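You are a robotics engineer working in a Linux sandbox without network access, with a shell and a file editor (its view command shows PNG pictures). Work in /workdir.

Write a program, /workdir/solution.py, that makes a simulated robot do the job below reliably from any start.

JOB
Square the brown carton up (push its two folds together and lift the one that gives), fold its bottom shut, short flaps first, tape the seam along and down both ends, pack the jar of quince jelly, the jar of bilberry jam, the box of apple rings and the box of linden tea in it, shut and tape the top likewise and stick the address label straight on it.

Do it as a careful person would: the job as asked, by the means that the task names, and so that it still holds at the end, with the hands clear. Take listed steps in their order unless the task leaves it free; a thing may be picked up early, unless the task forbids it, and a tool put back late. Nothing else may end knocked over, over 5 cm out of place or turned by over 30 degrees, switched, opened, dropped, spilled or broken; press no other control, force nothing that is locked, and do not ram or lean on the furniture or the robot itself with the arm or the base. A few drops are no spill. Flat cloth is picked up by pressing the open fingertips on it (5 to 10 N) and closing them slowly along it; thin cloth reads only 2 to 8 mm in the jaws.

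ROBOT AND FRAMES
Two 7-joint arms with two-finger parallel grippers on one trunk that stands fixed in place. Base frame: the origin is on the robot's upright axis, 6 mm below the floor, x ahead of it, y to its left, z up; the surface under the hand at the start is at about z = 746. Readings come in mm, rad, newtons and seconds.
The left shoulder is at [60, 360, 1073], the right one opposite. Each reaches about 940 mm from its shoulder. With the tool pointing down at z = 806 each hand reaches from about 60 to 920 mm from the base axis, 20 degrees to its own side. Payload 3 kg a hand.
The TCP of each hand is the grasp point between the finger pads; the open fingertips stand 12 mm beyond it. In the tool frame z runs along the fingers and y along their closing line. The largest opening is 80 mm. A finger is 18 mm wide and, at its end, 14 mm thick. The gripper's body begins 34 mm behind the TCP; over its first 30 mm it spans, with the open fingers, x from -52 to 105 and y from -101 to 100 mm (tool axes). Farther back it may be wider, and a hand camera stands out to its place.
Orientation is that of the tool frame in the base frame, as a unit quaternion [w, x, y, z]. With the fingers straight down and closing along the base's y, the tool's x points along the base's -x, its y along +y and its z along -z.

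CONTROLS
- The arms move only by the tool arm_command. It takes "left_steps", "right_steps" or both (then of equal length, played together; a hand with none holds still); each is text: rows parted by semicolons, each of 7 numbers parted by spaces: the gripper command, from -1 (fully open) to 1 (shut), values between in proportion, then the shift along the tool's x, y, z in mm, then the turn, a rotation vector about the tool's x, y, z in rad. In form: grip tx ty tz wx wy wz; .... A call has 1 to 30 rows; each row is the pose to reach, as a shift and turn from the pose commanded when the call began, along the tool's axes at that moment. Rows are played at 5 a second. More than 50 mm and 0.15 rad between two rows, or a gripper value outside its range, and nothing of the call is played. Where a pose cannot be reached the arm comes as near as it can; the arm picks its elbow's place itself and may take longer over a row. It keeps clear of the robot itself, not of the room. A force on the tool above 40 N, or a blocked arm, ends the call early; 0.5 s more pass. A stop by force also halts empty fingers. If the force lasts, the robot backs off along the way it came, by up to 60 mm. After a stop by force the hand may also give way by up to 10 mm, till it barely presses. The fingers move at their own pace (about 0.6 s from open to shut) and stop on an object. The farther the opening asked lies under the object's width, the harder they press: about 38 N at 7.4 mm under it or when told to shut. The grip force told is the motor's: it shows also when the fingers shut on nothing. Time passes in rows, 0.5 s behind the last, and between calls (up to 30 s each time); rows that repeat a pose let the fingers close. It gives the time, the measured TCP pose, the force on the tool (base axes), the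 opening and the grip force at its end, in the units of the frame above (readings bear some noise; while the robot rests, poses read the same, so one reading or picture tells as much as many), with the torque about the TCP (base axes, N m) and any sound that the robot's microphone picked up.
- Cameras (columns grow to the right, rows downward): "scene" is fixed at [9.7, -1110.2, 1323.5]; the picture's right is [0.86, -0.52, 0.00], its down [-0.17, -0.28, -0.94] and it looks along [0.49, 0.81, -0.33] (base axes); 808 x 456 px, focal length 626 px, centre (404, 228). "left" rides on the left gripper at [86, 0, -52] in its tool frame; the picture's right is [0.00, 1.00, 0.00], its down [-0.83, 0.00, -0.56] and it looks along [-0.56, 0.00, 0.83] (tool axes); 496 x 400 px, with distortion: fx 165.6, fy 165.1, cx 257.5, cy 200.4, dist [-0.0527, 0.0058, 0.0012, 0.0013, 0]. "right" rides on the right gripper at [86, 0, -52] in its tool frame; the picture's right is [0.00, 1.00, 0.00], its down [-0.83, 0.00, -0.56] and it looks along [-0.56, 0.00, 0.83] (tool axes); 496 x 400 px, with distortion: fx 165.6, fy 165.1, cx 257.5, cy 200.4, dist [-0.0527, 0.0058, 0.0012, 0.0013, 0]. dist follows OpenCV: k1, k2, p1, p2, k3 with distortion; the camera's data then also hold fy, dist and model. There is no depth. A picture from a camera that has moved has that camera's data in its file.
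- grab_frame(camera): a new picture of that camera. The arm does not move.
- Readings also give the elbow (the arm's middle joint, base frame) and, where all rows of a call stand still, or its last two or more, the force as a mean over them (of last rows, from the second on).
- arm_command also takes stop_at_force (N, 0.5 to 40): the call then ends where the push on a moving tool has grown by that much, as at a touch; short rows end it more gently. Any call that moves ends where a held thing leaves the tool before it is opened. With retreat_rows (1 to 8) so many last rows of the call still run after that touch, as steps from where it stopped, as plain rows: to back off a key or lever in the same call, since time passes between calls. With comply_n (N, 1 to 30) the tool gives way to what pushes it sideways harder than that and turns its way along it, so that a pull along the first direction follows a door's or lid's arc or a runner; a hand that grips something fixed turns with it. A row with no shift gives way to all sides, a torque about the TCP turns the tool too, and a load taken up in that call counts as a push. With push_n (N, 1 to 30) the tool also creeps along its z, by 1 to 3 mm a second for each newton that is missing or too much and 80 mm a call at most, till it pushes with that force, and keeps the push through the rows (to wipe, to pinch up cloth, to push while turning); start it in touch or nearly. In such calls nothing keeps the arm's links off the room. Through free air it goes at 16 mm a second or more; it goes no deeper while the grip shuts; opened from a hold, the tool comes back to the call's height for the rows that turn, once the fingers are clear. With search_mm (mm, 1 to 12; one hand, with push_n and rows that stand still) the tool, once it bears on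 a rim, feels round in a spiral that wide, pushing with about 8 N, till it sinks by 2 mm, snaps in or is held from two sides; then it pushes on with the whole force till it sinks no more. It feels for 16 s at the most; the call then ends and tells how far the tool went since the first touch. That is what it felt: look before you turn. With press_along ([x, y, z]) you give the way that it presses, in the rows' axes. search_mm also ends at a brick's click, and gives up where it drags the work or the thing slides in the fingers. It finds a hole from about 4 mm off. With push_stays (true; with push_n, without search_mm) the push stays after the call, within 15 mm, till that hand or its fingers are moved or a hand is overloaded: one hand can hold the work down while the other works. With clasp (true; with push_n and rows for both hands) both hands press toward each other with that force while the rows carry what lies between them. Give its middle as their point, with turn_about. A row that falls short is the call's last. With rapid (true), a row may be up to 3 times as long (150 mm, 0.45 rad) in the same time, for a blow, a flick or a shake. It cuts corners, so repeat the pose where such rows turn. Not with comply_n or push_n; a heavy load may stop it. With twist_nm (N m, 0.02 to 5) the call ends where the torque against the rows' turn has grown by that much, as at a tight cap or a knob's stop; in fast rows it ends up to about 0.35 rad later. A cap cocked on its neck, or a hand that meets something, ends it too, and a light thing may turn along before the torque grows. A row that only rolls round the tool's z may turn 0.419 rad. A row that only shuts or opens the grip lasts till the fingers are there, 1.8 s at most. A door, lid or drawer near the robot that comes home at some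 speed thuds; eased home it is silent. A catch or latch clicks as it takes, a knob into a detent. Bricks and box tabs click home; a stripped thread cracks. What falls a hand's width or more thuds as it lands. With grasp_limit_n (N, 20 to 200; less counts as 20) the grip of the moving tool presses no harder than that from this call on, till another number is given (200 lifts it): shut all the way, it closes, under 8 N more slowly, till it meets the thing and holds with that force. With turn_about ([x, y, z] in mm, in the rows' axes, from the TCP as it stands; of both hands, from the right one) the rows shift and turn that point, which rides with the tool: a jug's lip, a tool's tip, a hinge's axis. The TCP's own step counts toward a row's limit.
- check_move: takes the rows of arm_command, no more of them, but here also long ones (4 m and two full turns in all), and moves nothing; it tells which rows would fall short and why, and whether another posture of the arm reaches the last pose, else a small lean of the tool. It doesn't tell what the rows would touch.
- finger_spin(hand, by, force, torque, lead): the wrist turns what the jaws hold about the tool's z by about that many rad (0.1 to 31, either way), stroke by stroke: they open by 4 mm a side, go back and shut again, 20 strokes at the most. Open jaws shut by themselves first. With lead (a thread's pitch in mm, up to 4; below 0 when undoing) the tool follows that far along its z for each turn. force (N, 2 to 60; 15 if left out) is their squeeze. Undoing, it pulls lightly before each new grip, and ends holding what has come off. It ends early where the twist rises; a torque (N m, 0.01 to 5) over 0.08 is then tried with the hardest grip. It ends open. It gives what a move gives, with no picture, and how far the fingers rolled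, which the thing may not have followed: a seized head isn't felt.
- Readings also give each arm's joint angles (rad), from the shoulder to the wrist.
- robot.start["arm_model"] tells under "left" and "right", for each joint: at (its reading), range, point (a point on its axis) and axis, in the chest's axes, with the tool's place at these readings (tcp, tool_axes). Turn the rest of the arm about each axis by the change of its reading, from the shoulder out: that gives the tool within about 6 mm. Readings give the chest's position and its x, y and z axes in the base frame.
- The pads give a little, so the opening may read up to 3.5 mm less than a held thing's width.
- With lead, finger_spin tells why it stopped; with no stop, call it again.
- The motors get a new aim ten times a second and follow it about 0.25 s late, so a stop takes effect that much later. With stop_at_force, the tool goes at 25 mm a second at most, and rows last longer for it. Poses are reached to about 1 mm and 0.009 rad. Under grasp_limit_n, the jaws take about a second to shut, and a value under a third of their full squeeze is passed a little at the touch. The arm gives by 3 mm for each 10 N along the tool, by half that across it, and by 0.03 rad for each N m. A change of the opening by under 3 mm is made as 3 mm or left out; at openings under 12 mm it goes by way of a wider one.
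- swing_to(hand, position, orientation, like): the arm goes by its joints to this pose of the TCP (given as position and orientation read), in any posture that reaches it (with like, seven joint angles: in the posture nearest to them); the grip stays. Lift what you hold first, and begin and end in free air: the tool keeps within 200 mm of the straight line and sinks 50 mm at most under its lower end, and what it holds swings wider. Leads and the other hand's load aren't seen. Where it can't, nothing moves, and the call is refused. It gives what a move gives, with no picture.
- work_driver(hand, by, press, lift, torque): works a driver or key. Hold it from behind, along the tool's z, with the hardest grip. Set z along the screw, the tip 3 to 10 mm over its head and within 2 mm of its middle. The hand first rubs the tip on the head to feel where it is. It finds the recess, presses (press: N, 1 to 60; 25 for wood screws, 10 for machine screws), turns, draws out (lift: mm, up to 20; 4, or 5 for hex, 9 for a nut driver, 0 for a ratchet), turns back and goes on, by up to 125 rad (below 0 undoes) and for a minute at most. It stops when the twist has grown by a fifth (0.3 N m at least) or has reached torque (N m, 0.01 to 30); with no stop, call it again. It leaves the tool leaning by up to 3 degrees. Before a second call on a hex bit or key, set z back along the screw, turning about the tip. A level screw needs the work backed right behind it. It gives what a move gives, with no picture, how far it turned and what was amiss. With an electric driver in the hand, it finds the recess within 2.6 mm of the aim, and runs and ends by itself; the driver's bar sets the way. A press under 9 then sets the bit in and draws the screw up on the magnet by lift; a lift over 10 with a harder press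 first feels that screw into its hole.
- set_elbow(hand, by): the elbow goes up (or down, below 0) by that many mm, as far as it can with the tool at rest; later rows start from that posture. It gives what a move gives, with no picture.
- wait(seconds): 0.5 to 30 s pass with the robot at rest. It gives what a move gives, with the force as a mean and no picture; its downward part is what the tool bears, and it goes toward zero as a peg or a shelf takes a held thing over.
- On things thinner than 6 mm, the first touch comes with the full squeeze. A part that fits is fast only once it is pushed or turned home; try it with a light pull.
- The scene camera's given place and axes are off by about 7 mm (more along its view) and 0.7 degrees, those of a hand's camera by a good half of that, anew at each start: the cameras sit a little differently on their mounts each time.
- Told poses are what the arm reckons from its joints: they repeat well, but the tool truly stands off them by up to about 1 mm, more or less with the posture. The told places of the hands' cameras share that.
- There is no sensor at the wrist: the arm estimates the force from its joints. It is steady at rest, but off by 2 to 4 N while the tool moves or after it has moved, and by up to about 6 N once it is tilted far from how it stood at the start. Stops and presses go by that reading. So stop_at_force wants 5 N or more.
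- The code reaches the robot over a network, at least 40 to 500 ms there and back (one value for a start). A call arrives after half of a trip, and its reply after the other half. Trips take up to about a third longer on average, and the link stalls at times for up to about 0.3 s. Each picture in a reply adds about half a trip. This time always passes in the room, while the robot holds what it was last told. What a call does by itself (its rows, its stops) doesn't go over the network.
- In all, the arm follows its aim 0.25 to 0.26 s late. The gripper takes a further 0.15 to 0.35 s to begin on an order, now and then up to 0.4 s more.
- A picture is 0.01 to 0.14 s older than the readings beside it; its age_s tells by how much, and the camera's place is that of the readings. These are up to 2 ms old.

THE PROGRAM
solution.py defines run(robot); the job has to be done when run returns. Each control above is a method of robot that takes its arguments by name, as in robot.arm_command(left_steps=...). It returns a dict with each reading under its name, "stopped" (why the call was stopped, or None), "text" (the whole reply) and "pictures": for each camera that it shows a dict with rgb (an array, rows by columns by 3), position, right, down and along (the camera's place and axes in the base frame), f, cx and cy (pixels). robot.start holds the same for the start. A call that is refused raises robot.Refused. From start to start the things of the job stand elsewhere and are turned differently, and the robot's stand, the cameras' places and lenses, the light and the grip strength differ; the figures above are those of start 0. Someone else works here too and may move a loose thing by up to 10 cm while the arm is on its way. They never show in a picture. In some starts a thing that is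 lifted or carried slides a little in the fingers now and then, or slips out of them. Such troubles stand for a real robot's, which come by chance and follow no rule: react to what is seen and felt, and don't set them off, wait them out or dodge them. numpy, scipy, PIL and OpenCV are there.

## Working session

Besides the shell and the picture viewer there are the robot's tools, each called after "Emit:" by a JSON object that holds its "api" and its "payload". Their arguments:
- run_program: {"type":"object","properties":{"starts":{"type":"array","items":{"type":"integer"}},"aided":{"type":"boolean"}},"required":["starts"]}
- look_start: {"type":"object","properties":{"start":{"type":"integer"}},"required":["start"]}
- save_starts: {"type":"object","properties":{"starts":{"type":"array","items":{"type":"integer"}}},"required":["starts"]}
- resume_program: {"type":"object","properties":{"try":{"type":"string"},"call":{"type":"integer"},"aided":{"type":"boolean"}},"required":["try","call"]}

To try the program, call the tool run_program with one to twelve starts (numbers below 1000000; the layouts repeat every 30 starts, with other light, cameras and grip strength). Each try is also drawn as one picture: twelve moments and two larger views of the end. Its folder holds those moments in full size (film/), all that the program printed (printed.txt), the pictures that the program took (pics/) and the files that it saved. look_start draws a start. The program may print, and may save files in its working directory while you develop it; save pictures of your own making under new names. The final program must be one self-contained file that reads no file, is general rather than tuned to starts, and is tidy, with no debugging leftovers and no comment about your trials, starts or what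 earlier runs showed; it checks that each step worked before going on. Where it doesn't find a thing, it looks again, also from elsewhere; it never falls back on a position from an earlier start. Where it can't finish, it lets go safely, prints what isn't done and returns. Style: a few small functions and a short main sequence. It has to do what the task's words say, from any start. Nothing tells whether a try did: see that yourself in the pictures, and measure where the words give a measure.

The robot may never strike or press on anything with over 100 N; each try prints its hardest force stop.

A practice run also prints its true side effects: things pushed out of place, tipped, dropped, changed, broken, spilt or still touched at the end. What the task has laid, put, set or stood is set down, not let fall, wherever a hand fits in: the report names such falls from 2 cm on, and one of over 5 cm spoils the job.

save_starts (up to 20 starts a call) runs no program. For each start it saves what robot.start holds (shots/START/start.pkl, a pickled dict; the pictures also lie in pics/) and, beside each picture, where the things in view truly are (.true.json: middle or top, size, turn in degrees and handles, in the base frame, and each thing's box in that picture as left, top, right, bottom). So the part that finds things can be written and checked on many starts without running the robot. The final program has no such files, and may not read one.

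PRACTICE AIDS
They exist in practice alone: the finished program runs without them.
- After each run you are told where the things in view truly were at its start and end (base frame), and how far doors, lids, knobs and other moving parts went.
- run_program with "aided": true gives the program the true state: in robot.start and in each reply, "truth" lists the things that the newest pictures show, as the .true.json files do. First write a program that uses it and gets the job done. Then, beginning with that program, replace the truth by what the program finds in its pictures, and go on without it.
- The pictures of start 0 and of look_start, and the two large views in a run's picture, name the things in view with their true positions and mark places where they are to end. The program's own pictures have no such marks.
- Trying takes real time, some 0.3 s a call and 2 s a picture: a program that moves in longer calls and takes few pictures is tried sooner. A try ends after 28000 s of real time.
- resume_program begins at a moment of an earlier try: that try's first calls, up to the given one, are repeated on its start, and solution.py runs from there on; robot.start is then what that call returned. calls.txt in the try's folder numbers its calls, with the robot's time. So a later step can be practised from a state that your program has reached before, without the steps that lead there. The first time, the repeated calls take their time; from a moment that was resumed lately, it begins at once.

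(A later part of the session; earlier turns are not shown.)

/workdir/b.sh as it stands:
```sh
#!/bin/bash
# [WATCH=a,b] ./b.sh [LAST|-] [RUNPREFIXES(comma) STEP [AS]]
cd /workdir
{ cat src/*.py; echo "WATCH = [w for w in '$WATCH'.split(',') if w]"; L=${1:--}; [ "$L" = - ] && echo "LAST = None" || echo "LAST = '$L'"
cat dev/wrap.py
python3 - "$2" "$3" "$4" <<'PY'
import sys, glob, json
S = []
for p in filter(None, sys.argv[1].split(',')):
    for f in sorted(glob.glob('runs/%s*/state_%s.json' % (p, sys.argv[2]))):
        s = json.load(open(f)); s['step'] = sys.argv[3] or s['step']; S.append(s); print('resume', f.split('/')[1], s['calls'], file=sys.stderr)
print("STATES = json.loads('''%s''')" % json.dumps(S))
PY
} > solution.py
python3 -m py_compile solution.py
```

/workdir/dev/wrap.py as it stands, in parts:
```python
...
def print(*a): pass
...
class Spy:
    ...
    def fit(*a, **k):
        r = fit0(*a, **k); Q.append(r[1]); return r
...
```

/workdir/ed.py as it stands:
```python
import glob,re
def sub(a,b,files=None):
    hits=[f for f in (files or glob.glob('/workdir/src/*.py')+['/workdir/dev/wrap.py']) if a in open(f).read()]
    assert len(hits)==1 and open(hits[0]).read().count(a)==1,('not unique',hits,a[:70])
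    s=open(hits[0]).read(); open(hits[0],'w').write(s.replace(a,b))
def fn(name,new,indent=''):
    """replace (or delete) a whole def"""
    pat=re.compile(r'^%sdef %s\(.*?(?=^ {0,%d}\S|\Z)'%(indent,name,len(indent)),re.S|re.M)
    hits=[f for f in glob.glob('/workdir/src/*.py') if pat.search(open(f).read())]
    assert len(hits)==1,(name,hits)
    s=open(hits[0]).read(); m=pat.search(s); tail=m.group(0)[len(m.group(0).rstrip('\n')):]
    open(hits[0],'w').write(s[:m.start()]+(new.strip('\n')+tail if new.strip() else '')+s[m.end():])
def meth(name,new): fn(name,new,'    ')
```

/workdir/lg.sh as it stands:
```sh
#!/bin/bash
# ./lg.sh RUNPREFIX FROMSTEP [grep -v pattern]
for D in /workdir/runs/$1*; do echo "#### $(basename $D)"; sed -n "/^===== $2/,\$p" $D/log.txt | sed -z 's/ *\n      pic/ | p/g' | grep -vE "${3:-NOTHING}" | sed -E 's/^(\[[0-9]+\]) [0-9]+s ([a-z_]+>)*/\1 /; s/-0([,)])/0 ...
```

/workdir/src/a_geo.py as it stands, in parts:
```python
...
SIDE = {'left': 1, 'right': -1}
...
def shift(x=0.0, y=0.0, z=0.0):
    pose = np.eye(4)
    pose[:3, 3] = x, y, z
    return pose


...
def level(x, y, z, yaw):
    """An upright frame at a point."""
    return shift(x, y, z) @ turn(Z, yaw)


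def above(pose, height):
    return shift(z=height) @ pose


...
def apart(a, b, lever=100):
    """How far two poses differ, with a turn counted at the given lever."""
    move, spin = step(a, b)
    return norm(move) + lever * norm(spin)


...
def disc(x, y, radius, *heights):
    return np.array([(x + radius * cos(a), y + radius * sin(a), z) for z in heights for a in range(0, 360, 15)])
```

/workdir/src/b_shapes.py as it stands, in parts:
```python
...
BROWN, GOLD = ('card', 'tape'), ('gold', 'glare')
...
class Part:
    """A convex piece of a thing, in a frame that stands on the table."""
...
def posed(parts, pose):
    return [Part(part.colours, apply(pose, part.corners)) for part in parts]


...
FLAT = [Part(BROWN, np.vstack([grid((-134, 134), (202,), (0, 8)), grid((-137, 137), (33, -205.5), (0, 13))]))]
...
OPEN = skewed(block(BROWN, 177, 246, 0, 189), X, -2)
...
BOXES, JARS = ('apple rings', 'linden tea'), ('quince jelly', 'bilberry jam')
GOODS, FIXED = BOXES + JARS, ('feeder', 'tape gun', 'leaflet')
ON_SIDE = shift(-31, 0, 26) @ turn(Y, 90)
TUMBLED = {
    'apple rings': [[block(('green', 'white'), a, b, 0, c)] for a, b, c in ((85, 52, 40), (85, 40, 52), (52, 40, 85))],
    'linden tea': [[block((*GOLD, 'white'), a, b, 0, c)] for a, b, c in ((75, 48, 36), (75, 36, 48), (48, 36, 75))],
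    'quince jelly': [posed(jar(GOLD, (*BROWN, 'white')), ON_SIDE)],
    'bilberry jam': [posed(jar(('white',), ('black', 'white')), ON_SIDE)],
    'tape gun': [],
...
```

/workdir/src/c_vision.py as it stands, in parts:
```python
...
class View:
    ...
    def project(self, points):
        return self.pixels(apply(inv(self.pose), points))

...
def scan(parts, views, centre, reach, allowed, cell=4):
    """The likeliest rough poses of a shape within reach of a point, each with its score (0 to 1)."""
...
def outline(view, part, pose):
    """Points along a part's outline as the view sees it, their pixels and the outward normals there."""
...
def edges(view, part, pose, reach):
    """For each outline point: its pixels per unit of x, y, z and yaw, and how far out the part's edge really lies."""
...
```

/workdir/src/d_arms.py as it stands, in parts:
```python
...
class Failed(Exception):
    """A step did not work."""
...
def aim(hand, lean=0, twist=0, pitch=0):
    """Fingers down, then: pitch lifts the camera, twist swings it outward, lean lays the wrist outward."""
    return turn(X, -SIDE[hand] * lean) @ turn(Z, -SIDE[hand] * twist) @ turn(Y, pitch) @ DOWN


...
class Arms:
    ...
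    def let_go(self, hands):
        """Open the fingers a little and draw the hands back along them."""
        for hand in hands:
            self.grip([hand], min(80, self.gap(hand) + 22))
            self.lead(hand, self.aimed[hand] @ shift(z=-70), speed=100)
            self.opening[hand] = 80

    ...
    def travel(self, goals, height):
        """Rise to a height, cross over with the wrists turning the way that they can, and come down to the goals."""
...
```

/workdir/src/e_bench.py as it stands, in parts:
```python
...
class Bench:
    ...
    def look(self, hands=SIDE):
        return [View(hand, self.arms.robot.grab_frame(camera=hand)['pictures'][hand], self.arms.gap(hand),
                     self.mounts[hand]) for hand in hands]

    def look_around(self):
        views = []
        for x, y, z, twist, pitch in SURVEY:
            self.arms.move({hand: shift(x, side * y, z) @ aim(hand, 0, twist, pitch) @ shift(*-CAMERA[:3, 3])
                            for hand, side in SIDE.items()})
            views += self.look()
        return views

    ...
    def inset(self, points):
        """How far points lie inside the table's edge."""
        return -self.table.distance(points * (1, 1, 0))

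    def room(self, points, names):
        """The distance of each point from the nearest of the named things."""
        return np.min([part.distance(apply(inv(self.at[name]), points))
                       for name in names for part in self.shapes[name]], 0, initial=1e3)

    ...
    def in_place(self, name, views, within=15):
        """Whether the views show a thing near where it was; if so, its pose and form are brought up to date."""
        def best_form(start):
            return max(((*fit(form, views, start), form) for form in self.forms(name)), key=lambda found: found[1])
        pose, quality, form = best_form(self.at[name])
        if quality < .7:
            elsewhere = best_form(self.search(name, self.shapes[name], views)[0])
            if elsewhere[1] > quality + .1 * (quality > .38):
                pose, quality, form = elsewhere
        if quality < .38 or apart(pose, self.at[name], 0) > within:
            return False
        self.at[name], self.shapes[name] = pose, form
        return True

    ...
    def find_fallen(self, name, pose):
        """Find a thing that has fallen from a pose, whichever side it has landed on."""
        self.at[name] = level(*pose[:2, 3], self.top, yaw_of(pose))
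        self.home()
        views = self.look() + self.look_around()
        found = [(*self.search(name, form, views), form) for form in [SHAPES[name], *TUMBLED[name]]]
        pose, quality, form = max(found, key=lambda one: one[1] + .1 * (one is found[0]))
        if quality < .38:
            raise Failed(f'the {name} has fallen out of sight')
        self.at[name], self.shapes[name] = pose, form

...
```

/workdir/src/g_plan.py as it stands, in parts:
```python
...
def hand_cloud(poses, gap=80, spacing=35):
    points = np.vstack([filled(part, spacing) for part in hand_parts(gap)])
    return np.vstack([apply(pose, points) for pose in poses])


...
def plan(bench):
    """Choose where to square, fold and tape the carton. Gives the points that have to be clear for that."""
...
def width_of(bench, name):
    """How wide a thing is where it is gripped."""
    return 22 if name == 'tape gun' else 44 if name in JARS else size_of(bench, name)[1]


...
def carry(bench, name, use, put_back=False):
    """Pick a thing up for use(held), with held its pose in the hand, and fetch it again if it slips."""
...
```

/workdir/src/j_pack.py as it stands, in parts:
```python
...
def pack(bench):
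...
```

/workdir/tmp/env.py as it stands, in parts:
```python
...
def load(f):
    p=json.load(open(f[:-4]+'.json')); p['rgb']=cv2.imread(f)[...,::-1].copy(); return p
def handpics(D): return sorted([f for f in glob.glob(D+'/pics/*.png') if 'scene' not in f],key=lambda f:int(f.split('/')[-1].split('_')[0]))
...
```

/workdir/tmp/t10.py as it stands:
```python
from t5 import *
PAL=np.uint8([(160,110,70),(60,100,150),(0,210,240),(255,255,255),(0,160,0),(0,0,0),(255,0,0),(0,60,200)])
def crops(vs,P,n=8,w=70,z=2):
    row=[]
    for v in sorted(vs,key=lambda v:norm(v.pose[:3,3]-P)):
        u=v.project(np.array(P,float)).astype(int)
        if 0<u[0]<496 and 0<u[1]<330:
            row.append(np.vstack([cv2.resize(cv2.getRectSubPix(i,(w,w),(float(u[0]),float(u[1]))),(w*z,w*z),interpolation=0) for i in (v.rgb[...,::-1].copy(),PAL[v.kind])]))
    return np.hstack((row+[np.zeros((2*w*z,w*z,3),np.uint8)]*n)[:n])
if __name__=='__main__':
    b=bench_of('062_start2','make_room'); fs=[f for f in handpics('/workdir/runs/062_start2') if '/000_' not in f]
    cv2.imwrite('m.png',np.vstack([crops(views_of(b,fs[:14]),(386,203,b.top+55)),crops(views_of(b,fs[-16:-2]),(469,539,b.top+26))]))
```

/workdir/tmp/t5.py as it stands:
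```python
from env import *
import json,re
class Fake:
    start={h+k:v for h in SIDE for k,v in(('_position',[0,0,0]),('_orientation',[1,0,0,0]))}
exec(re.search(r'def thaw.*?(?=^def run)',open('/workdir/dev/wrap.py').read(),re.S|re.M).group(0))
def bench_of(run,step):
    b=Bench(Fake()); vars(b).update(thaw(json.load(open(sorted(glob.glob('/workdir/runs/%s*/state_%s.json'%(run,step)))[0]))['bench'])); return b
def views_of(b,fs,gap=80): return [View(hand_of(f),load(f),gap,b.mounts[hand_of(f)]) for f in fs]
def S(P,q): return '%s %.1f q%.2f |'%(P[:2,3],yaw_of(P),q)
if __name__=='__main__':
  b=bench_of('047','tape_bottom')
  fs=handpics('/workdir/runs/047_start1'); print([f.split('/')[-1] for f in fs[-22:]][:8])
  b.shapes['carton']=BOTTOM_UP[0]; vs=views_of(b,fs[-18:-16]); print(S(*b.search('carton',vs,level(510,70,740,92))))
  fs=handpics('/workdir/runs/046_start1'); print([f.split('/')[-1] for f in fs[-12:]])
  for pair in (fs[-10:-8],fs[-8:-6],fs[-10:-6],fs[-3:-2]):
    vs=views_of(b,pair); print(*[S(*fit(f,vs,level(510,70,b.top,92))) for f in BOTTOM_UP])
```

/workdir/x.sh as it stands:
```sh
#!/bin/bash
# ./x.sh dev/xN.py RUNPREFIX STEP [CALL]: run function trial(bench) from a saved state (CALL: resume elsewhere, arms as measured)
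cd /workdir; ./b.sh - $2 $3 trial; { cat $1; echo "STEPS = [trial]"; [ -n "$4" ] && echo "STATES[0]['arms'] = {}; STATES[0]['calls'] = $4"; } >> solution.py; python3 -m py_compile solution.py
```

Emit:
{"api": "resume_program", "payload": {"try": "062_start2", "call": 311, "aided": true}}

```text
start 2: the program ran to its end; ended at 848 s after 93 calls; force stops 0; side effects: parcel quince was dropped, not set down; jar of quince jelly was let fall 6 cm into its place; picture: runs/063_start2/film.png
truly, at the start (base frame, mm): brown carton middle [469.0, -71.0, 752.0], turned 2.0 degrees; jar of quince jelly middle [386.0, 203.0, 781.0], turned -160.0 degrees; brown carton inside top [470.0, -115.0, 838.0], turned 2.0 degrees; jar of bilberry jam middle [660.0, -278.0, 781.0], turned -91.0 degrees; box of apple rings middle [373.0, -291.0, 770.0], turned -16.0 degrees; box of linden tea middle [572.0, 311.0, 768.0], turned -48.0 degrees; address label middle [675.0, 151.0, 825.0], turned -67.0 degrees; label feeder middle [698.0, 161.0, 787.0], turned -67.0 degrees; brown carton front bottom flap middle [472.0, -165.0, 752.0], turned to 0.0 degrees (shut 90.0, open 0.0); brown carton left bottom flap middle [437.0, -162.0, 758.0], turned to 0.0 degrees (shut 90.0, open 0.0); brown carton back bottom flap middle [642.0, -159.0, 761.0], turned to 0.0 degrees (shut 90.0, open 0.0); brown carton back top flap middle [636.0, 28.0, 761.0], turned to 0.0 degrees (shut 90.0, open 0.0); brown carton left wall middle [434.0, -72.0, 758.0], turned to 2.0 degrees (shut 90.0, open 0.0); brown carton right bottom flap middle [677.0, -154.0, 755.0], turned to -0.0 degrees (shut 90.0, open 0.0); brown carton back wall middle [639.0, -65.0, 761.0], turned to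 178.0 degrees (shut 90.0, open 0.0); brown carton front top flap middle [466.0, 23.0, 752.0], turned to 0.0 degrees (shut 90.0, open 0.0)
truly, at the end (base frame, mm): brown carton middle [568.0, 3.0, 802.0], turned -91.0 degrees; jar of quince jelly middle [469.0, 539.0, 776.0], turned 155.0 degrees; jar of bilberry jam middle [700.0, -340.0, 781.0], turned -91.0 degrees; box of apple rings middle [506.0, 80.0, 777.0], turned -90.0 degrees; box of linden tea middle [508.0, -76.0, 775.0], turned -90.0 degrees; address label middle [675.0, 151.0, 825.0], turned -67.0 degrees; brown carton left top flap middle [483.0, 122.0, 892.0], turned to 0.3 degrees (shut 90.0, open 0.0); brown carton right top flap middle [480.0, -121.0, 892.0], turned to -0.0 degrees (shut 90.0, open 0.0); brown carton left wall middle [483.0, 122.0, 802.0], turned to 87.8 degrees (shut 90.0, open 0.0); brown carton right wall middle [480.0, -121.0, 802.0], turned to 87.8 degrees (shut 90.0, open 0.0); brown carton back top flap middle [395.0, -2.0, 896.0], turned to 0.1 degrees (shut 90.0, open 0.0); brown carton front top flap middle [568.0, 3.0, 896.0], turned to 0.8 degrees (shut 90.0, open 0.0); brown carton left bottom flap middle [484.0, 79.0, 755.0], turned to 89.7 degrees (shut 90.0, open 0.0); brown carton right bottom flap middle [479.0, -78.0, 755.0], turned to 89.7 degrees (shut 90.0, open 0.0); label feeder middle [698.0, 161.0, 787.0], turned -67.0 degrees; blue tape gun middle [622.0, -495.0, 779.0], turned -3.0 degrees
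truly, parts that move: brown carton front bottom flap turns from 90 (shut) to 0 (open) degrees: 0 at the start, -2.4 to 90.3 on the way, 90 at the end; brown carton left bottom flap turns from 90 (shut) to 0 (open) degrees: 0 at the start, 0 to 90 on the way, 89.7 at the end; brown carton back bottom flap turns from 90 (shut) to 0 (open) degrees: 0 at the start, -1.5 to 90.3 on the way, 90 at the end; brown carton back top flap turns from 90 (shut) to 0 (open) degrees: 0 at the start, -0.2 to 2.2 on the way, 0.1 at the end; brown carton left wall turns from 90 (shut) to 0 (open) degrees: 2 at the start, 2 to 94.3 on the way, 87.8 at the end; brown carton right bottom flap turns from 90 (shut) to 0 (open) degrees: -0 at the start, -0.1 to 92.8 on the way, 89.7 at the end; brown carton back wall turns from 90 (shut) to 0 (open) degrees: 178 at the start, 85.7 to 178 on the way, 92.2 at the end; brown carton front top flap turns from 90 (shut) to 0 (open) degrees: 0 at the start, -1.6 to 1.4 on the way, 0.8 at the end
FAILED trial
```

```bash
cd /workdir && W=200 ./lg.sh 063 trial | sed 's/| p \([0-9]*\) .*/| p \1/' | head -50
```

```text
#### 063_start2
===== trial call 311 t 718.8
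CHECK fallen quince jelly (0.09,0.27) (51,51,62) (440.5,480.7,165.5) true ['(469,539,776,155,90)']
RETRY trial the quince jelly has fallen out of sight
[335] grip:491 L(600,144,1098) g80 
[336] let_go:492 L(600,144,1168) g80 
[337] grip:491 R(600,-144,1098) g80 
[338] let_go:492 R(600,-144,1168) g80 
CHECK fallen quince jelly (0.13,0.28) (51,51,62) (470.4,290.1,-179.8) true ['(469,539,776,155,90)']
RETRY trial the quince jelly has fallen out of sight
[365] grip:491 L(600,144,1098) g80 
[366] let_go:492 L(600,144,1168) g80 
[367] grip:491 R(600,-144,1098) g80 
[368] let_go:492 R(599,-144,1168) g80 
CHECK fallen quince jelly (0.15,0.30) (51,51,62) (470.3,290.0,180.0) true ['(469,539,776,155,90)']
RETRY trial the quince jelly has fallen out of sight
[395] grip:491 L(600,144,1098) g80 
[396] let_go:492 L(599,145,1168) g80 
[397] grip:491 R(600,-144,1097) g80 
[398] let_go:492 R(600,-144,1167) g80 
FAILED trial gave up
END w=88 c(481.5,0.5,802.0) yaw-1
```

```bash
cd /workdir && cat > tmp/t12.py <<'E'
from t10 import *
b=bench_of('062_start2/','pack'.replace('x','')) if 0 else bench_of('062_start2','pack'); fs=[f for f in handpics('/workdir/runs/063_start2') if '/000_' not in f][:14]
vs=views_of(b,fs); n='quince jelly'; F=TUMBLED[n][0]
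print(b.inset(np.array([469,539,0.])))
for yaw in (140,155,170,185): print(S(*fit(F,vs,level(469,539,b.top,yaw))))
for p,s in scan(F,vs,(440,480,b.top),(360,360),lambda P:b.inset(P)>-30): print(S(p,s),S(*fit(F,vs,p)))
p=fit(F,vs,level(469,539,b.top,155))[0]; ims=[]
for v in vs:
    u=v.project(p[:3,3]+Z*26)
    if 20<u[0]<476 and 20<u[1]<330:
        im=cv2.resize(cv2.getRectSubPix(v.rgb[...,::-1].copy(),(80,80),(float(u[0]),float(u[1]))),(320,320),interpolation=2); im=(255*(im/255.)**.7).astype('u1')
        for part in F:
            for q,m in zip(outline(v,part,p)[1],edges(v,part,p,5)[:,4]): cv2.circle(im,tuple(((q-u)*4+160).astype(int)),1,(0,255,0) if abs(m)<1.5 else (0,0,255),-1)
        ims.append(im)
cv2.imwrite('m.png',np.hstack(ims[:5]))
E
cd tmp; rm -f m.png; python3 t12.py
```

```text
13.478999999999928
[457.7 537.8] 156.1 q0.15 |
[454.2 538.7] 167.8 q0.15 |
[454.  538.1] 167.5 q0.16 |
[455.5 529.4] -150.0 q0.14 |
[468. 544.] 60.0 q0.54 | [466.9 539.8] 61.2 q0.27 |
[512. 572.] -156.0 q0.35 | [512.4 564.4] -161.9 q0.14 |
[768. 536.] -92.0 q0.26 | [783.  557.5] -98.8 q0.09 |
[348. 144.] 0.0 q0.26 | [329.9 141.1] -1.0 q0.07 |
[676. 148.] 4.0 q0.21 | [671.7 152.5] 22.7 q0.04 |
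```

View /workdir/tmp/m.png

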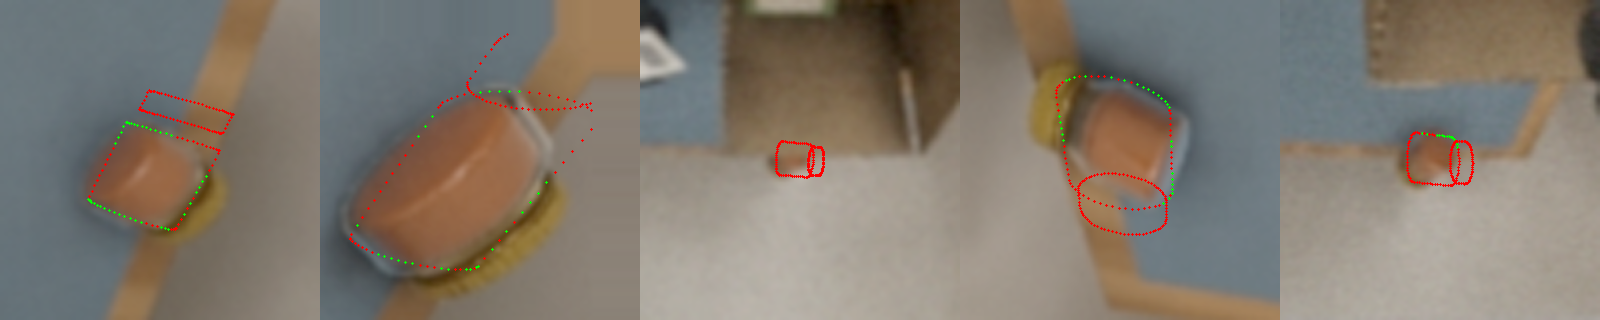

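```bash
cd /workdir && cat > tmp/t12.py <<'E'
from t10 import *
b=bench_of('062_start2','pack'); fs=[f for f in handpics('/workdir/runs/063_start2') if '/000_' not in f][:14]
vs=[v for v in views_of(b,fs) if v.hand=='left']
for r,lo,hi,col in ((25.5,0,44,1),(22.5,4,42,1),(22.5,4,42,0),(22,4,40,0),(23.5,4,42,0),(22.5,4,44,0)):
    F=posed([Part((*BROWN,'white')[:2+col],disc(0,0,r,lo,hi)),Part(GOLD,disc(0,0,22,52,62))],ON_SIDE); p,q=fit(F,vs,level(468,544,b.top,60)); print(r,lo,hi,col,S(p,q),[round(fit(F,[v],p)[1],2) for v in vs])
E
cd tmp; python3 t12.py | sed 's/np.float64//g'
```

```text
25.5 0 44 1 [466.9 539.7] 61.3 q0.41 | [(0.38), (0.41), (0.0), (0.37), (0.0), (0.49), (0.0)]
22.5 4 42 1 [468.2 538.7] 64.6 q0.49 | [(0.49), (0.54), (0.0), (0.37), (0.0), (0.44), (0.0)]
22.5 4 42 0 [468.1 538.8] 64.1 q0.56 | [(0.48), (0.58), (0.0), (0.37), (0.0), (0.48), (0.0)]
22 4 40 0 [468. 539.] 63.5 q0.55 | [(0.51), (0.57), (0.0), (0.37), (0.0), (0.52), (0.0)]
23.5 4 42 0 [468.1 539.1] 64.3 q0.56 | [(0.52), (0.64), (0.0), (0.37), (0.0), (0.51), (0.0)]
22.5 4 44 0 [468.1 538.8] 64.1 q0.56 | [(0.51), (0.61), (0.0), (0.37), (0.0), (0.48), (0.0)]
```

```bash
cd /workdir && python3 - <<'E'
from ed import *
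fn('jar','''
def jar(lid, filling=()):
    return [Part((), disc(0, 0, 26, 0, 48)), Part(filling, disc(0, 0, 23, 4, 42)), Part(lid, disc(0, 0, 22, 52, 62))]
''')
sub("jar(GOLD, (*BROWN, 'white'))","jar(GOLD, BROWN)"); sub("('black', 'white')), ON","('black',)), ON")
sub("views = self.look() + self.look_around()\n        found","views = [view for view in self.look() + self.look_around() if view.hand == self.hand_for[name]]\n        found")
sub("""        if quality < .38:
            raise Failed(f'the {name} has fallen""","""        if quality < .3:
            raise Failed(f'the {name} has fallen""")
sub("""        if quality < .38 or apart(pose, self.at[name], 0) > within:
""","""        off = apart(pose, self.at[name], 0)
        if quality < (.28 if off < 6 else .38) or off > within:
""")
E
cat > dev/x20.py <<'E'
def trial(bench):
    arms=bench.arms
    if bench.busy is None:
        bench.shapes['carton']=FLAT; sp=dict(bench.spots); bench.busy=plan(bench); bench.spots=sp; bench.shapes['carton']=OPEN
        for n in GOODS:
            hand=bench.hand_for[n]
            def drop(held):
                p=bench.at[n][:3,3]*(0,1,1)+X*560; p[1]=SIDE[hand]*(290 if n in JARS else 380)
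                if n=='quince jelly': p[0]=470
                if n=='apple rings': p[:2]=690,-330
                g=shift(*p)@(shift(z=75)@aim(hand,60) if n=='linden tea' else shift(z=45)@aim(hand,0,90*(n=='apple rings'),68 if n in JARS else 70))
                bench.travel({hand:g},250); arms.let_go([hand]); bench.find_fallen(n,g)
            carry(bench,n,drop)
    pack(bench)
E
grep "see [^c]" runs/062_start0/log.txt | tail -1; python3 -c "
import json;s=json.load(open('runs/062_start0/state_pack.json'))['bench']['at']
for k,v in s.items(): print(k,[round(r[3]) for r in v[1]][:2],end=' ')"; ./x.sh dev/x20.py 062_start0 pack
```

```text
apple rings [460, -620] linden tea [640, 381] quince jelly [519, 400] bilberry jam [740, -620] feeder [700, 223] tape gun [665, -515] leaflet [861, -236] carton [540, -80] resume 062_start0 273
```

```bash
cd /workdir && sed -i "s/                if n=='quince jelly': p\[0\]=470/                if n=='quince jelly': p[0]=520\n                if n=='linden tea': p[:2]=660,400/" dev/x20.py; WATCH=close_in,set_down ./x.sh dev/x20.py 062_start0 pack
```

```text
resume 062_start0 273
```

Emit:
{"api": "resume_program", "payload": {"try": "062_start0", "call": 273, "aided": true}}

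```text
start 0: the program ran to its end; ended at 852 s after 137 calls; force stops 0; side effects: none; picture: runs/064_start0/film.png
truly, at the start (base frame, mm): jar of quince jelly middle [469.0, 329.0, 777.0], turned -66.0 degrees; brown carton inside top [677.0, 18.0, 834.0], turned -94.0 degrees; jar of bilberry jam middle [697.0, -301.0, 777.0], turned 77.0 degrees; box of apple rings middle [486.0, -173.0, 766.0], turned 155.0 degrees; box of linden tea middle [460.0, -49.0, 764.0], turned 3.0 degrees; address label middle [699.0, 223.0, 821.0], turned -88.0 degrees; label feeder middle [725.0, 223.0, 783.0], turned -88.0 degrees; brown carton back bottom flap middle [617.0, -149.0, 757.0], turned to 0.0 degrees (shut 90.0, open 0.0); brown carton right bottom flap middle [619.0, -184.0, 751.0], turned to -0.0 degrees (shut 90.0, open 0.0); brown carton back wall middle [711.0, -155.0, 757.0], turned to 178.0 degrees (shut 90.0, open 0.0); brown carton left bottom flap middle [634.0, 56.0, 755.0], turned to 0.0 degrees (shut 90.0, open 0.0); brown carton back top flap middle [804.0, -161.0, 757.0], turned to 0.0 degrees (shut 90.0, open 0.0); brown carton right top flap middle [798.0, -196.0, 751.0], turned to -0.0 degrees (shut 90.0, open 0.0); brown carton front bottom flap middle [628.0, 21.0, 748.0], turned to 0.0 degrees (shut 90.0, open 0.0); brown carton left wall middle [724.0, 50.0, 755.0], turned to 2.0 degrees (shut 90.0, open 0.0); leaflet middle [953.0, -236.0, 879.0], turned -93.0 degrees
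truly, at the end (base frame, mm): brown carton middle [641.0, -79.0, 798.0], turned -91.0 degrees; jar of quince jelly middle [588.0, -80.0, 780.0], turned -45.0 degrees; brown carton inside top [554.0, -77.0, 754.0], turned -91.0 degrees; jar of bilberry jam middle [516.0, -78.0, 780.0], turned -125.0 degrees; box of apple rings middle [583.0, -3.0, 773.0], turned 88.0 degrees; box of linden tea middle [577.0, -153.0, 771.0], turned 89.0 degrees; address label middle [699.0, 223.0, 821.0], turned -88.0 degrees; brown carton right top flap middle [551.0, -202.0, 888.0], turned to -0.0 degrees (shut 90.0, open 0.0); brown carton back top flap middle [466.0, -81.0, 892.0], turned to -0.9 degrees (shut 90.0, open 0.0); brown carton right wall middle [551.0, -202.0, 798.0], turned to 87.8 degrees (shut 90.0, open 0.0); brown carton left top flap middle [556.0, 42.0, 888.0], turned to 0.0 degrees (shut 90.0, open 0.0); brown carton front top flap middle [642.0, -79.0, 892.0], turned to -1.3 degrees (shut 90.0, open 0.0); brown carton back wall middle [467.0, -81.0, 798.0], turned to 92.2 degrees (shut 90.0, open 0.0); brown carton right bottom flap middle [550.0, -159.0, 751.0], turned to 89.7 degrees (shut 90.0, open 0.0); brown carton left wall middle [556.0, 42.0, 798.0], turned to 87.8 degrees (shut 90.0, open 0.0); brown carton back bottom flap middle [510.0, -82.0, 748.0], turned to 90.0 degrees (shut 90.0, open 0.0)
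truly, parts that move: brown carton back bottom flap turns from 90 (shut) to 0 (open) degrees: 0 at the start, -1.5 to 90.3 on the way, 90 at the end; brown carton right bottom flap turns from 90 (shut) to 0 (open) degrees: -0 at the start, -0 to 94.3 on the way, 89.7 at the end; brown carton back wall turns from 90 (shut) to 0 (open) degrees: 178 at the start, 85.5 to 178 on the way, 92.2 at the end; brown carton left bottom flap turns from 90 (shut) to 0 (open) degrees: 0 at the start, 0 to 90 on the way, 89.7 at the end; brown carton back top flap turns from 90 (shut) to 0 (open) degrees: 0 at the start, -1.2 to 1.7 on the way, -0.9 at the end; brown carton right top flap turns from 90 (shut) to 0 (open) degrees: -0 at the start, -0 to -0 on the way, -0 at the end; brown carton front bottom flap turns from 90 (shut) to 0 (open) degrees: 0 at the start, -2.5 to 90.3 on the way, 90 at the end; brown carton left wall turns from 90 (shut) to 0 (open) degrees: 2 at the start, 2 to 94.5 on the way, 87.8 at the end
```

```bash
cd /workdir && W=170 ./lg.sh 064 trial | sed 's/| p \([0-9]*\) .*/| p \1/' | grep -E "CHECK|RETRY|##|see [^c]|FAIL|feel| q " | head -70
```

```text
#### 064_start0
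 [276] see apple rings True (.97,.97) (459.6,-620.2,64.5) true (460,-621,766,245,0)
 [279] see apple rings True (.91,.91) (459.9,-619.8,64.5) true (460,-621,766,245,0)
[280] feel:479 R(459,-620,780) g72 | p 281
[285] travel:1557 R(692,-330,865) g51 ## the right forearm leant on something, up to 31 N | stopped in row 18 (right hand): the arm was blocked (forearm on something outs
 q [[0.175, -0.005, -0.079, 2.334, 1.454, 1.333, 0.834], [0.792, 0.929, -0.581, 1.607, -0.707, 1.283, -0.845]]
[288] feel:479 R(460,-620,780) g51 | p 289
RETRY trial stopped in row 18 (right hand): the arm was blocked (forearm on something outside); the commanded pose is now the measured one
 [307] see linden tea True (.78,.78) (640.2,380.3,122.4) true (639,382,764,123,0)
 [310] see linden tea True (.76,.76) (640.2,380.4,122.5) true (639,382,764,123,0)
[311] feel:479 L(640,380,776) g68 | p 312
[320] feel:479 L(580,-103,784) g47 
 [336] see apple rings True (.98,.98) (459.1,-619.3,64.4) true (459,-620,766,244,0)
 [339] see apple rings True (.94,.94) (458.8,-619.3,64.2) true (459,-620,766,244,0)
[340] feel:479 R(459,-619,780) g72 | p 341
[349] feel:479 R(581,-55,788) g51 
 [365] see quince jelly True (.86,.86) (519.4,399.9,5.5) true (519,400,777,-66,0)
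 [368] see quince jelly True (.80,.80) (520.1,399.4,8.5) true (519,400,777,-66,0)
[369] feel:479 L(520,400,802) g64 | p 370
[378] feel:479 L(585,-79,807) g43 
 [388] see bilberry jam True (.88,.88) (739.9,-620.1,-18.2) true (742,-620,777,77,0)
 [391] see bilberry jam True (.68,.66) (739.4,-620.6,-24.3) true (742,-620,777,77,0)
[392] feel:479 R(740,-621,802) g64 | p 393
[401] feel:479 R(523,-78,807) g44 
```

```bash
cd /workdir && sed -i "s/aim(hand,0,90\*(n=='apple rings'),68 if n in JARS else 70)/aim(hand,0,-50,75 if n in BOXES else 62)/; s/690,-330/620,-330/; s/p=bench.at\[n\]\[:3,3\]\*(0,1,1)+X\*560/p=bench.at[n][:3,3]*(0,1,1)+X*500/; s/(290 if n in JARS/((290 if n==JARS[0] else 400) if n in JARS/; s/shift(z=45)/shift(z=75 if n==JARS[1] else 56)/" dev/x20.py; WATCH=close_in,set_down ./x.sh dev/x20.py 062_start0 pack
```

```text
resume 062_start0 273
```

Emit:
{"api": "resume_program", "payload": {"try": "062_start0", "call": 273, "aided": true}}

```text
start 0: the program ran to its end; ended at 922 s after 181 calls; force stops 0; side effects: none; picture: runs/065_start0/film.png
truly, at the start (base frame, mm): jar of quince jelly middle [469.0, 329.0, 777.0], turned -66.0 degrees; brown carton inside top [677.0, 18.0, 834.0], turned -94.0 degrees; jar of bilberry jam middle [697.0, -301.0, 777.0], turned 77.0 degrees; box of apple rings middle [486.0, -173.0, 766.0], turned 155.0 degrees; box of linden tea middle [460.0, -49.0, 764.0], turned 3.0 degrees; address label middle [699.0, 223.0, 821.0], turned -88.0 degrees; label feeder middle [725.0, 223.0, 783.0], turned -88.0 degrees; brown carton back bottom flap middle [617.0, -149.0, 757.0], turned to 0.0 degrees (shut 90.0, open 0.0); brown carton right bottom flap middle [619.0, -184.0, 751.0],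 turned to -0.0 degrees (shut 90.0, open 0.0); brown carton back wall middle [711.0, -155.0, 757.0], turned to 178.0 degrees (shut 90.0, open 0.0); brown carton left bottom flap middle [634.0, 56.0, 755.0], turned to 0.0 degrees (shut 90.0, open 0.0); brown carton back top flap middle [804.0, -161.0, 757.0], turned to 0.0 degrees (shut 90.0, open 0.0); brown carton right top flap middle [798.0, -196.0, 751.0], turned to -0.0 degrees (shut 90.0, open 0.0); brown carton front bottom flap middle [628.0, 21.0, 748.0], turned to 0.0 degrees (shut 90.0, open 0.0); brown carton left wall middle [724.0, 50.0, 755.0], turned to 2.0 degrees (shut 90.0, open 0.0); leaflet middle [953.0, -236.0, 879.0], turned -93.0 degrees
truly, at the end (base frame, mm): brown carton middle [631.0, -61.0, 798.0], turned -92.0 degrees; jar of quince jelly middle [580.0, -63.0, 780.0], turned -41.0 degrees; brown carton inside top [545.0, -57.0, 754.0], turned -92.0 degrees; jar of bilberry jam middle [507.0, -61.0, 780.0], turned -113.0 degrees; box of apple rings middle [569.0, 20.0, 799.0], turned 0.0 degrees; box of linden tea middle [566.0, -141.0, 771.0], turned 89.0 degrees; address label middle [699.0, 223.0, 821.0], turned -88.0 degrees; brown carton right top flap middle [540.0, -182.0, 888.0], turned to -0.0 degrees (shut 90.0, open 0.0); brown carton back top flap middle [457.0, -61.0, 892.0], turned to -0.9 degrees (shut 90.0, open 0.0); brown carton left top flap middle [549.0, 61.0, 888.0], turned to 0.0 degrees (shut 90.0, open 0.0); brown carton right wall middle [540.0, -182.0, 798.0], turned to 87.7 degrees (shut 90.0, open 0.0); brown carton front top flap middle [631.0, -61.0, 892.0], turned to 0.2 degrees (shut 90.0, open 0.0); brown carton back wall middle [458.0, -61.0, 798.0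], turned to 92.3 degrees (shut 90.0, open 0.0); brown carton right bottom flap middle [540.0, -139.0, 751.0], turned to 89.7 degrees (shut 90.0, open 0.0); brown carton left wall middle [549.0, 61.0, 798.0], turned to 87.7 degrees (shut 90.0, open 0.0); label feeder middle [725.0, 223.0, 783.0], turned -88.0 degrees
truly, parts that move: brown carton back bottom flap turns from 90 (shut) to 0 (open) degrees: 0 at the start, 0 to 90 on the way, 90 at the end; brown carton right bottom flap turns from 90 (shut) to 0 (open) degrees: -0 at the start, -0 to 89.7 on the way, 89.7 at the end; brown carton back wall turns from 90 (shut) to 0 (open) degrees: 178 at the start, 92.2 to 178 on the way, 92.3 at the end; brown carton left bottom flap turns from 90 (shut) to 0 (open) degrees: 0 at the start, 0 to 89.7 on the way, 89.7 at the end; brown carton back top flap turns from 90 (shut) to 0 (open) degrees: 0 at the start, -0.9 to 0 on the way, -0.9 at the end; brown carton right top flap turns from 90 (shut) to 0 (open) degrees: -0 at the start, -0 to -0 on the way, -0 at the end; brown carton front bottom flap turns from 90 (shut) to 0 (open) degrees: 0 at the start, 0 to 90 on the way, 90 at the end; brown carton left wall turns from 90 (shut) to 0 (open) degrees: 2 at the start, 2 to 87.8 on the way, 87.7 at the end
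```

```bash
cd /workdir && W=170 ./lg.sh 065 trial | sed 's/| p \([0-9]*\) .*/| p \1/' | grep -E "CHECK|RETRY|##|see [^c]|FAIL|feel| q " | head -70
```

```text
#### 065_start0
 [276] see apple rings True (.99,.99) (459.6,-620.3,64.5) true (460,-621,766,245,0)
 [279] see apple rings True (.91,.91) (459.8,-619.8,64.5) true (460,-621,766,245,0)
[280] feel:479 R(459,-620,779) g72 | p 281
CHECK fallen apple rings (0.24,0.52,0.45,0.96) (52,40,85) (617.8,-325.5,42.2) true ['(618,-326,788,42,90)']
 [312] see linden tea True (.68,.69) (640.2,380.3,122.6) true (639,382,764,123,0)
 [315] see linden tea True (.82,.82) (640.0,380.5,122.4) true (639,382,764,123,0)
[316] feel:479 L(640,381,775) g68 | p 317
[323] let_go:492 L(658,423,839) g69 ## the left wrist leant on something, up to 41 N | stopped in row 4 (left hand): the arm was blocked (hand on something outside); the 
 q [[-0.012, 0.827, -0.44, 1.658, 1.204, 1.604, -1.007], [0.719, 0.086, -0.351, 1.899, 0.03, 1.161, -1.213]]
[324] travel:941 L(658,423,949) g69 ## the left wrist leant on something, up to 36 N | stopped in row 5 (left hand): the arm was blocked; the commanded pose is now the me
 q [[0.01, 0.618, -0.476, 1.71, 1.133, 1.667, -0.876], [0.719, 0.086, -0.351, 1.899, 0.03, 1.161, -1.213]]
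RETRY trial stopped in row 5 (left hand): the arm was blocked; the commanded pose is now the measured one
[326] let_go:492 L(658,423,950) g80 ## the left wrist leant on something, up to 28 N | stopped in row 2 (left hand): the arm was blocked; the commanded pose is now the me
 q [[0.009, 0.618, -0.475, 1.707, 1.131, 1.674, -0.876], [0.719, 0.086, -0.349, 1.897, 0.03, 1.161, -1.213]]
[327] grip:491 R(600,-144,1098) g80 ## the left wrist leant on something, up to 4 N
[327] grip:491 R(600,-144,1098) g80 ## the left wrist leant on something, up to 4 N
 [338] see linden tea False (.29,.71) (640.0,380.5,122.4) true (659,373,764,179,0)
 [343] see linden tea True (.38,.82) (659.6,374.0,179.7) true (659,373,764,179,0)
 [345] see linden tea True (.84,.84) (660.0,373.2,178.6) true (659,373,764,179,0)
 [351] see linden tea True (.81,.81) (678.6,410.4,178.6) true (677,411,764,179,0)
 [354] see linden tea True (.78,.78) (679.0,410.6,178.7) true (677,411,764,179,0)
[355] feel:479 L(679,411,775) g68 | p 356
[364] feel:479 L(568,-103,785) g47 
 [380] see apple rings True (1.00,1.00) (618.7,-324.9,41.1) true (618,-326,788,132,90)
 [383] see apple rings True (1.00,1.00) (618.5,-324.6,41.5) true (618,-326,788,132,90)
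[384] feel:479 R(619,-325,825) g60 | p 385
[393] feel:479 R(568,-55,831) g39 
 [409] see quince jelly True (.88,.88) (519.5,399.8,5.7) true (519,400,777,-66,0)
 [412] see quince jelly True (.80,.80) (520.1,400.0,3.3) true (519,400,777,-66,0)
[413] feel:479 L(520,400,802) g64 | p 414
[422] feel:479 L(576,-64,809) g44 
 [432] see bilberry jam True (.80,.80) (740.0,-619.9,-14.8) true (742,-620,777,77,0)
 [435] see bilberry jam True (.69,.66) (739.1,-620.0,-21.8) true (742,-620,777,77,0)
[436] feel:479 R(739,-619,802) g64 | p 437
[445] feel:479 R(513,-60,807) g44 
```

```bash
cd /workdir && rm -f tmp/m.png; ./show.py 062_start0 3 380 left:3,4 scene:-1; python3 - <<'E'
import json,glob,numpy as np
R={}
for f in sorted(glob.glob('runs/0[5-9]*/state_make_room.json')): R[int(f.split('start')[1].split('/')[0])]=f
for s in sorted(R): print(s,np.array(json.load(open(R[s]))['bench']['table'][2])[::2,:2].round().astype(int).tolist())
E
```

```text
0 [[420, -676], [1044, -676], [1044, 540], [420, 540]]
1 [[272, -672], [899, -730], [1012, 477], [385, 536]]
2 [[313, -660], [947, -689], [1002, 528], [369, 557]]
3 [[250, -549], [885, -608], [998, 605], [364, 665]]
4 [[258, 548], [319, -655], [945, -623], [884, 580]]
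5 [[382, 659], [410, -554], [1040, -539], [1013, 673]]
6 [[330, -596], [955, -638], [1036, 574], [411, 615]]
7 [[316, -540], [941, -564], [987, 642], [362, 666]]
8 [[304, -647], [930, -705], [1043, 506], [417, 564]]
9 [[286, -635], [913, -679], [997, 530], [370, 573]]
10 [[344, -719], [972, -774], [1078, 438], [449, 493]]
12 [[294, -663], [913, -737], [1056, 471], [437, 545]]
13 [[315, -722], [932, -793], [1069, 413], [452, 483]]
26 [[261, 529], [306, -681], [928, -658], [884, 552]]
```

View /workdir/tmp/m.png

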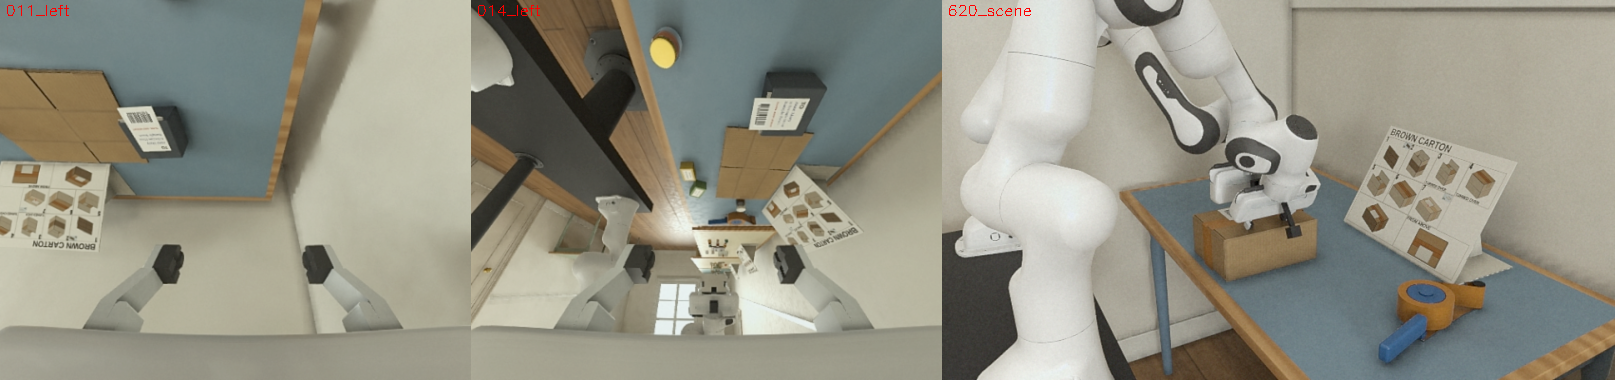

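```bash
cd /workdir && python3 - <<'E'
from ed import *
fn('grip_room','''
def grip_room(bench, name, grip):
    """The least distance of the open hand at a grip from any other thing, or from a wall beside the table."""
    points = hand_cloud([grip, above(grip, 60)], width_of(bench, name) + 20, 20)
    sideways = bench.inset(points * Y + bench.table.corners.mean(0) * X)
    return min(bench.room(points, set(bench.at) - {name}).min(), sideways.min() + 80)
''')
E
sed -i "s/for n in GOODS:/for n in JARS:/; s/((290 if n==JARS\[0\] else 400)/((260 if n==JARS[0] else 380)/; s/p\[0\]=520/p[0]=540/; s/X\*500/X*560/" dev/x20.py; WATCH=close_in,set_down ./x.sh dev/x20.py 062_start0 pack
```

```text
resume 062_start0 273
```

Emit:
{"api": "resume_program", "payload": {"try": "062_start0", "call": 273, "aided": true}}

```text
start 0: the program ran to its end; ended at 850 s after 136 calls; force stops 1, the hardest at 54 N; side effects: none; picture: runs/066_start0/film.png
truly, at the start (base frame, mm): jar of quince jelly middle [469.0, 329.0, 777.0], turned -66.0 degrees; brown carton inside top [677.0, 18.0, 834.0], turned -94.0 degrees; jar of bilberry jam middle [697.0, -301.0, 777.0], turned 77.0 degrees; box of apple rings middle [486.0, -173.0, 766.0], turned 155.0 degrees; box of linden tea middle [460.0, -49.0, 764.0], turned 3.0 degrees; address label middle [699.0, 223.0, 821.0], turned -88.0 degrees; label feeder middle [725.0, 223.0, 783.0], turned -88.0 degrees; brown carton back bottom flap middle [617.0, -149.0, 757.0], turned to 0.0 degrees (shut 90.0, open 0.0); brown carton right bottom flap middle [619.0, -184.0, 751.0], turned to -0.0 degrees (shut 90.0, open 0.0); brown carton back wall middle [711.0, -155.0, 757.0], turned to 178.0 degrees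 (shut 90.0, open 0.0); brown carton left bottom flap middle [634.0, 56.0, 755.0], turned to 0.0 degrees (shut 90.0, open 0.0); brown carton back top flap middle [804.0, -161.0, 757.0], turned to 0.0 degrees (shut 90.0, open 0.0); brown carton right top flap middle [798.0, -196.0, 751.0], turned to -0.0 degrees (shut 90.0, open 0.0); brown carton front bottom flap middle [628.0, 21.0, 748.0], turned to 0.0 degrees (shut 90.0, open 0.0); brown carton left wall middle [724.0, 50.0, 755.0], turned to 2.0 degrees (shut 90.0, open 0.0); leaflet middle [953.0, -236.0, 879.0], turned -93.0 degrees
truly, at the end (base frame, mm): brown carton middle [628.0, -79.0, 798.0], turned -92.0 degrees; jar of quince jelly middle [575.0, -79.0, 780.0], turned -48.0 degrees; brown carton inside top [542.0, -77.0, 754.0], turned -92.0 degrees; jar of bilberry jam middle [504.0, -78.0, 780.0], turned -125.0 degrees; box of apple rings middle [569.0, -4.0, 773.0], turned 88.0 degrees; box of linden tea middle [565.0, -154.0, 771.0], turned 88.0 degrees; address label middle [699.0, 223.0, 821.0], turned -88.0 degrees; brown carton right top flap middle [538.0, -202.0, 888.0], turned to -0.0 degrees (shut 90.0, open 0.0); brown carton back top flap middle [454.0, -81.0, 892.0], turned to -0.9 degrees (shut 90.0, open 0.0); brown carton right wall middle [538.0, -202.0, 798.0], turned to 87.8 degrees (shut 90.0, open 0.0); brown carton left top flap middle [545.0, 42.0, 888.0], turned to 0.0 degrees (shut 90.0, open 0.0); brown carton front top flap middle [628.0, -79.0, 892.0], turned to 0.2 degrees (shut 90.0, open 0.0); brown carton back wall middle [455.0, -81.0, 798.0], turned to 92.2 degrees (shut 90.0, open 0.0); brown carton right bottom flap middle [538.0, -158.0, 751.0], turned to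 89.7 degrees (shut 90.0, open 0.0); brown carton left wall middle [544.0, 42.0, 798.0], turned to 87.8 degrees (shut 90.0, open 0.0); brown carton back bottom flap middle [498.0, -82.0, 748.0], turned to 90.0 degrees (shut 90.0, open 0.0)
truly, parts that move: brown carton back bottom flap turns from 90 (shut) to 0 (open) degrees: 0 at the start, 0 to 90 on the way, 90 at the end; brown carton right bottom flap turns from 90 (shut) to 0 (open) degrees: -0 at the start, -0 to 89.7 on the way, 89.7 at the end; brown carton back wall turns from 90 (shut) to 0 (open) degrees: 178 at the start, 92.2 to 178 on the way, 92.2 at the end; brown carton left bottom flap turns from 90 (shut) to 0 (open) degrees: 0 at the start, 0 to 89.7 on the way, 89.7 at the end; brown carton back top flap turns from 90 (shut) to 0 (open) degrees: 0 at the start, -0.9 to 0 on the way, -0.9 at the end; brown carton right top flap turns from 90 (shut) to 0 (open) degrees: -0 at the start, -0 to -0 on the way, -0 at the end; brown carton front bottom flap turns from 90 (shut) to 0 (open) degrees: 0 at the start, 0 to 90 on the way, 90 at the end; brown carton left wall turns from 90 (shut) to 0 (open) degrees: 2 at the start, 2 to 87.8 on the way, 87.8 at the end
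```

```bash
cd /workdir && W=170 ./lg.sh 066 trial | sed 's/| p \([0-9]*\) .*/| p \1/' | grep -E "CHECK|RETRY|##|see [^c]|FAIL|feel| q " | head -50
```

```text
#### 066_start0
 [275] see quince jelly True (.85,.85) (519.5,399.8,7.8) true (519,400,777,-66,0)
 [278] see quince jelly True (.68,.70) (520.2,399.8,10.0) true (519,400,777,-66,0)
[279] feel:479 L(520,400,802) g64 | p 280
[284] travel:1558 L(539,260,815) g43 ## stopped in row 21 (left hand): the force on the tool passed its limit at 54 N (the readings are from after the stop); the commande
 q [[0.082, 0.716, -0.159, 1.85, 0.777, 1.566, 0.347], [0.283, 0.047, -0.569, 2.269, 1.218, 1.625, 0.78]]
[287] feel:479 L(520,400,802) g43 | p 288
RETRY trial stopped in row 21 (left hand): the force on the tool passed its limit at 54 N (the readings are from after the stop); the commanded pose is now the me
 [306] see linden tea True (.68,.62) (640.1,380.3,122.4) true (639,382,764,123,0)
 [309] see linden tea True (.76,.76) (640.0,380.2,122.4) true (639,382,764,123,0)
[310] feel:479 L(640,380,776) g68 | p 311
[319] feel:479 L(567,-104,784) g47 
 [335] see apple rings True (.99,.99) (459.6,-620.3,64.6) true (460,-621,766,245,0)
 [338] see apple rings True (.91,.91) (459.7,-619.8,64.5) true (460,-621,766,245,0)
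[339] feel:479 R(460,-620,780) g72 | p 340
[348] feel:479 R(569,-56,789) g51 
 [364] see quince jelly True (.82,.82) (519.8,400.6,10.4) true (519,400,777,-65,0)
 [367] see quince jelly True (.76,.76) (520.1,400.3,10.8) true (519,400,777,-65,0)
[368] feel:479 L(520,401,802) g64 | p 369
[377] feel:479 L(573,-79,807) g43 
 [387] see bilberry jam True (.91,.91) (739.7,-620.2,-17.7) true (742,-620,777,77,0)
 [390] see bilberry jam True (.70,.70) (739.2,-620.6,-24.1) true (742,-620,777,77,0)
[391] feel:479 R(740,-620,802) g64 | p 392
[400] feel:479 R(511,-78,808) g44 
```

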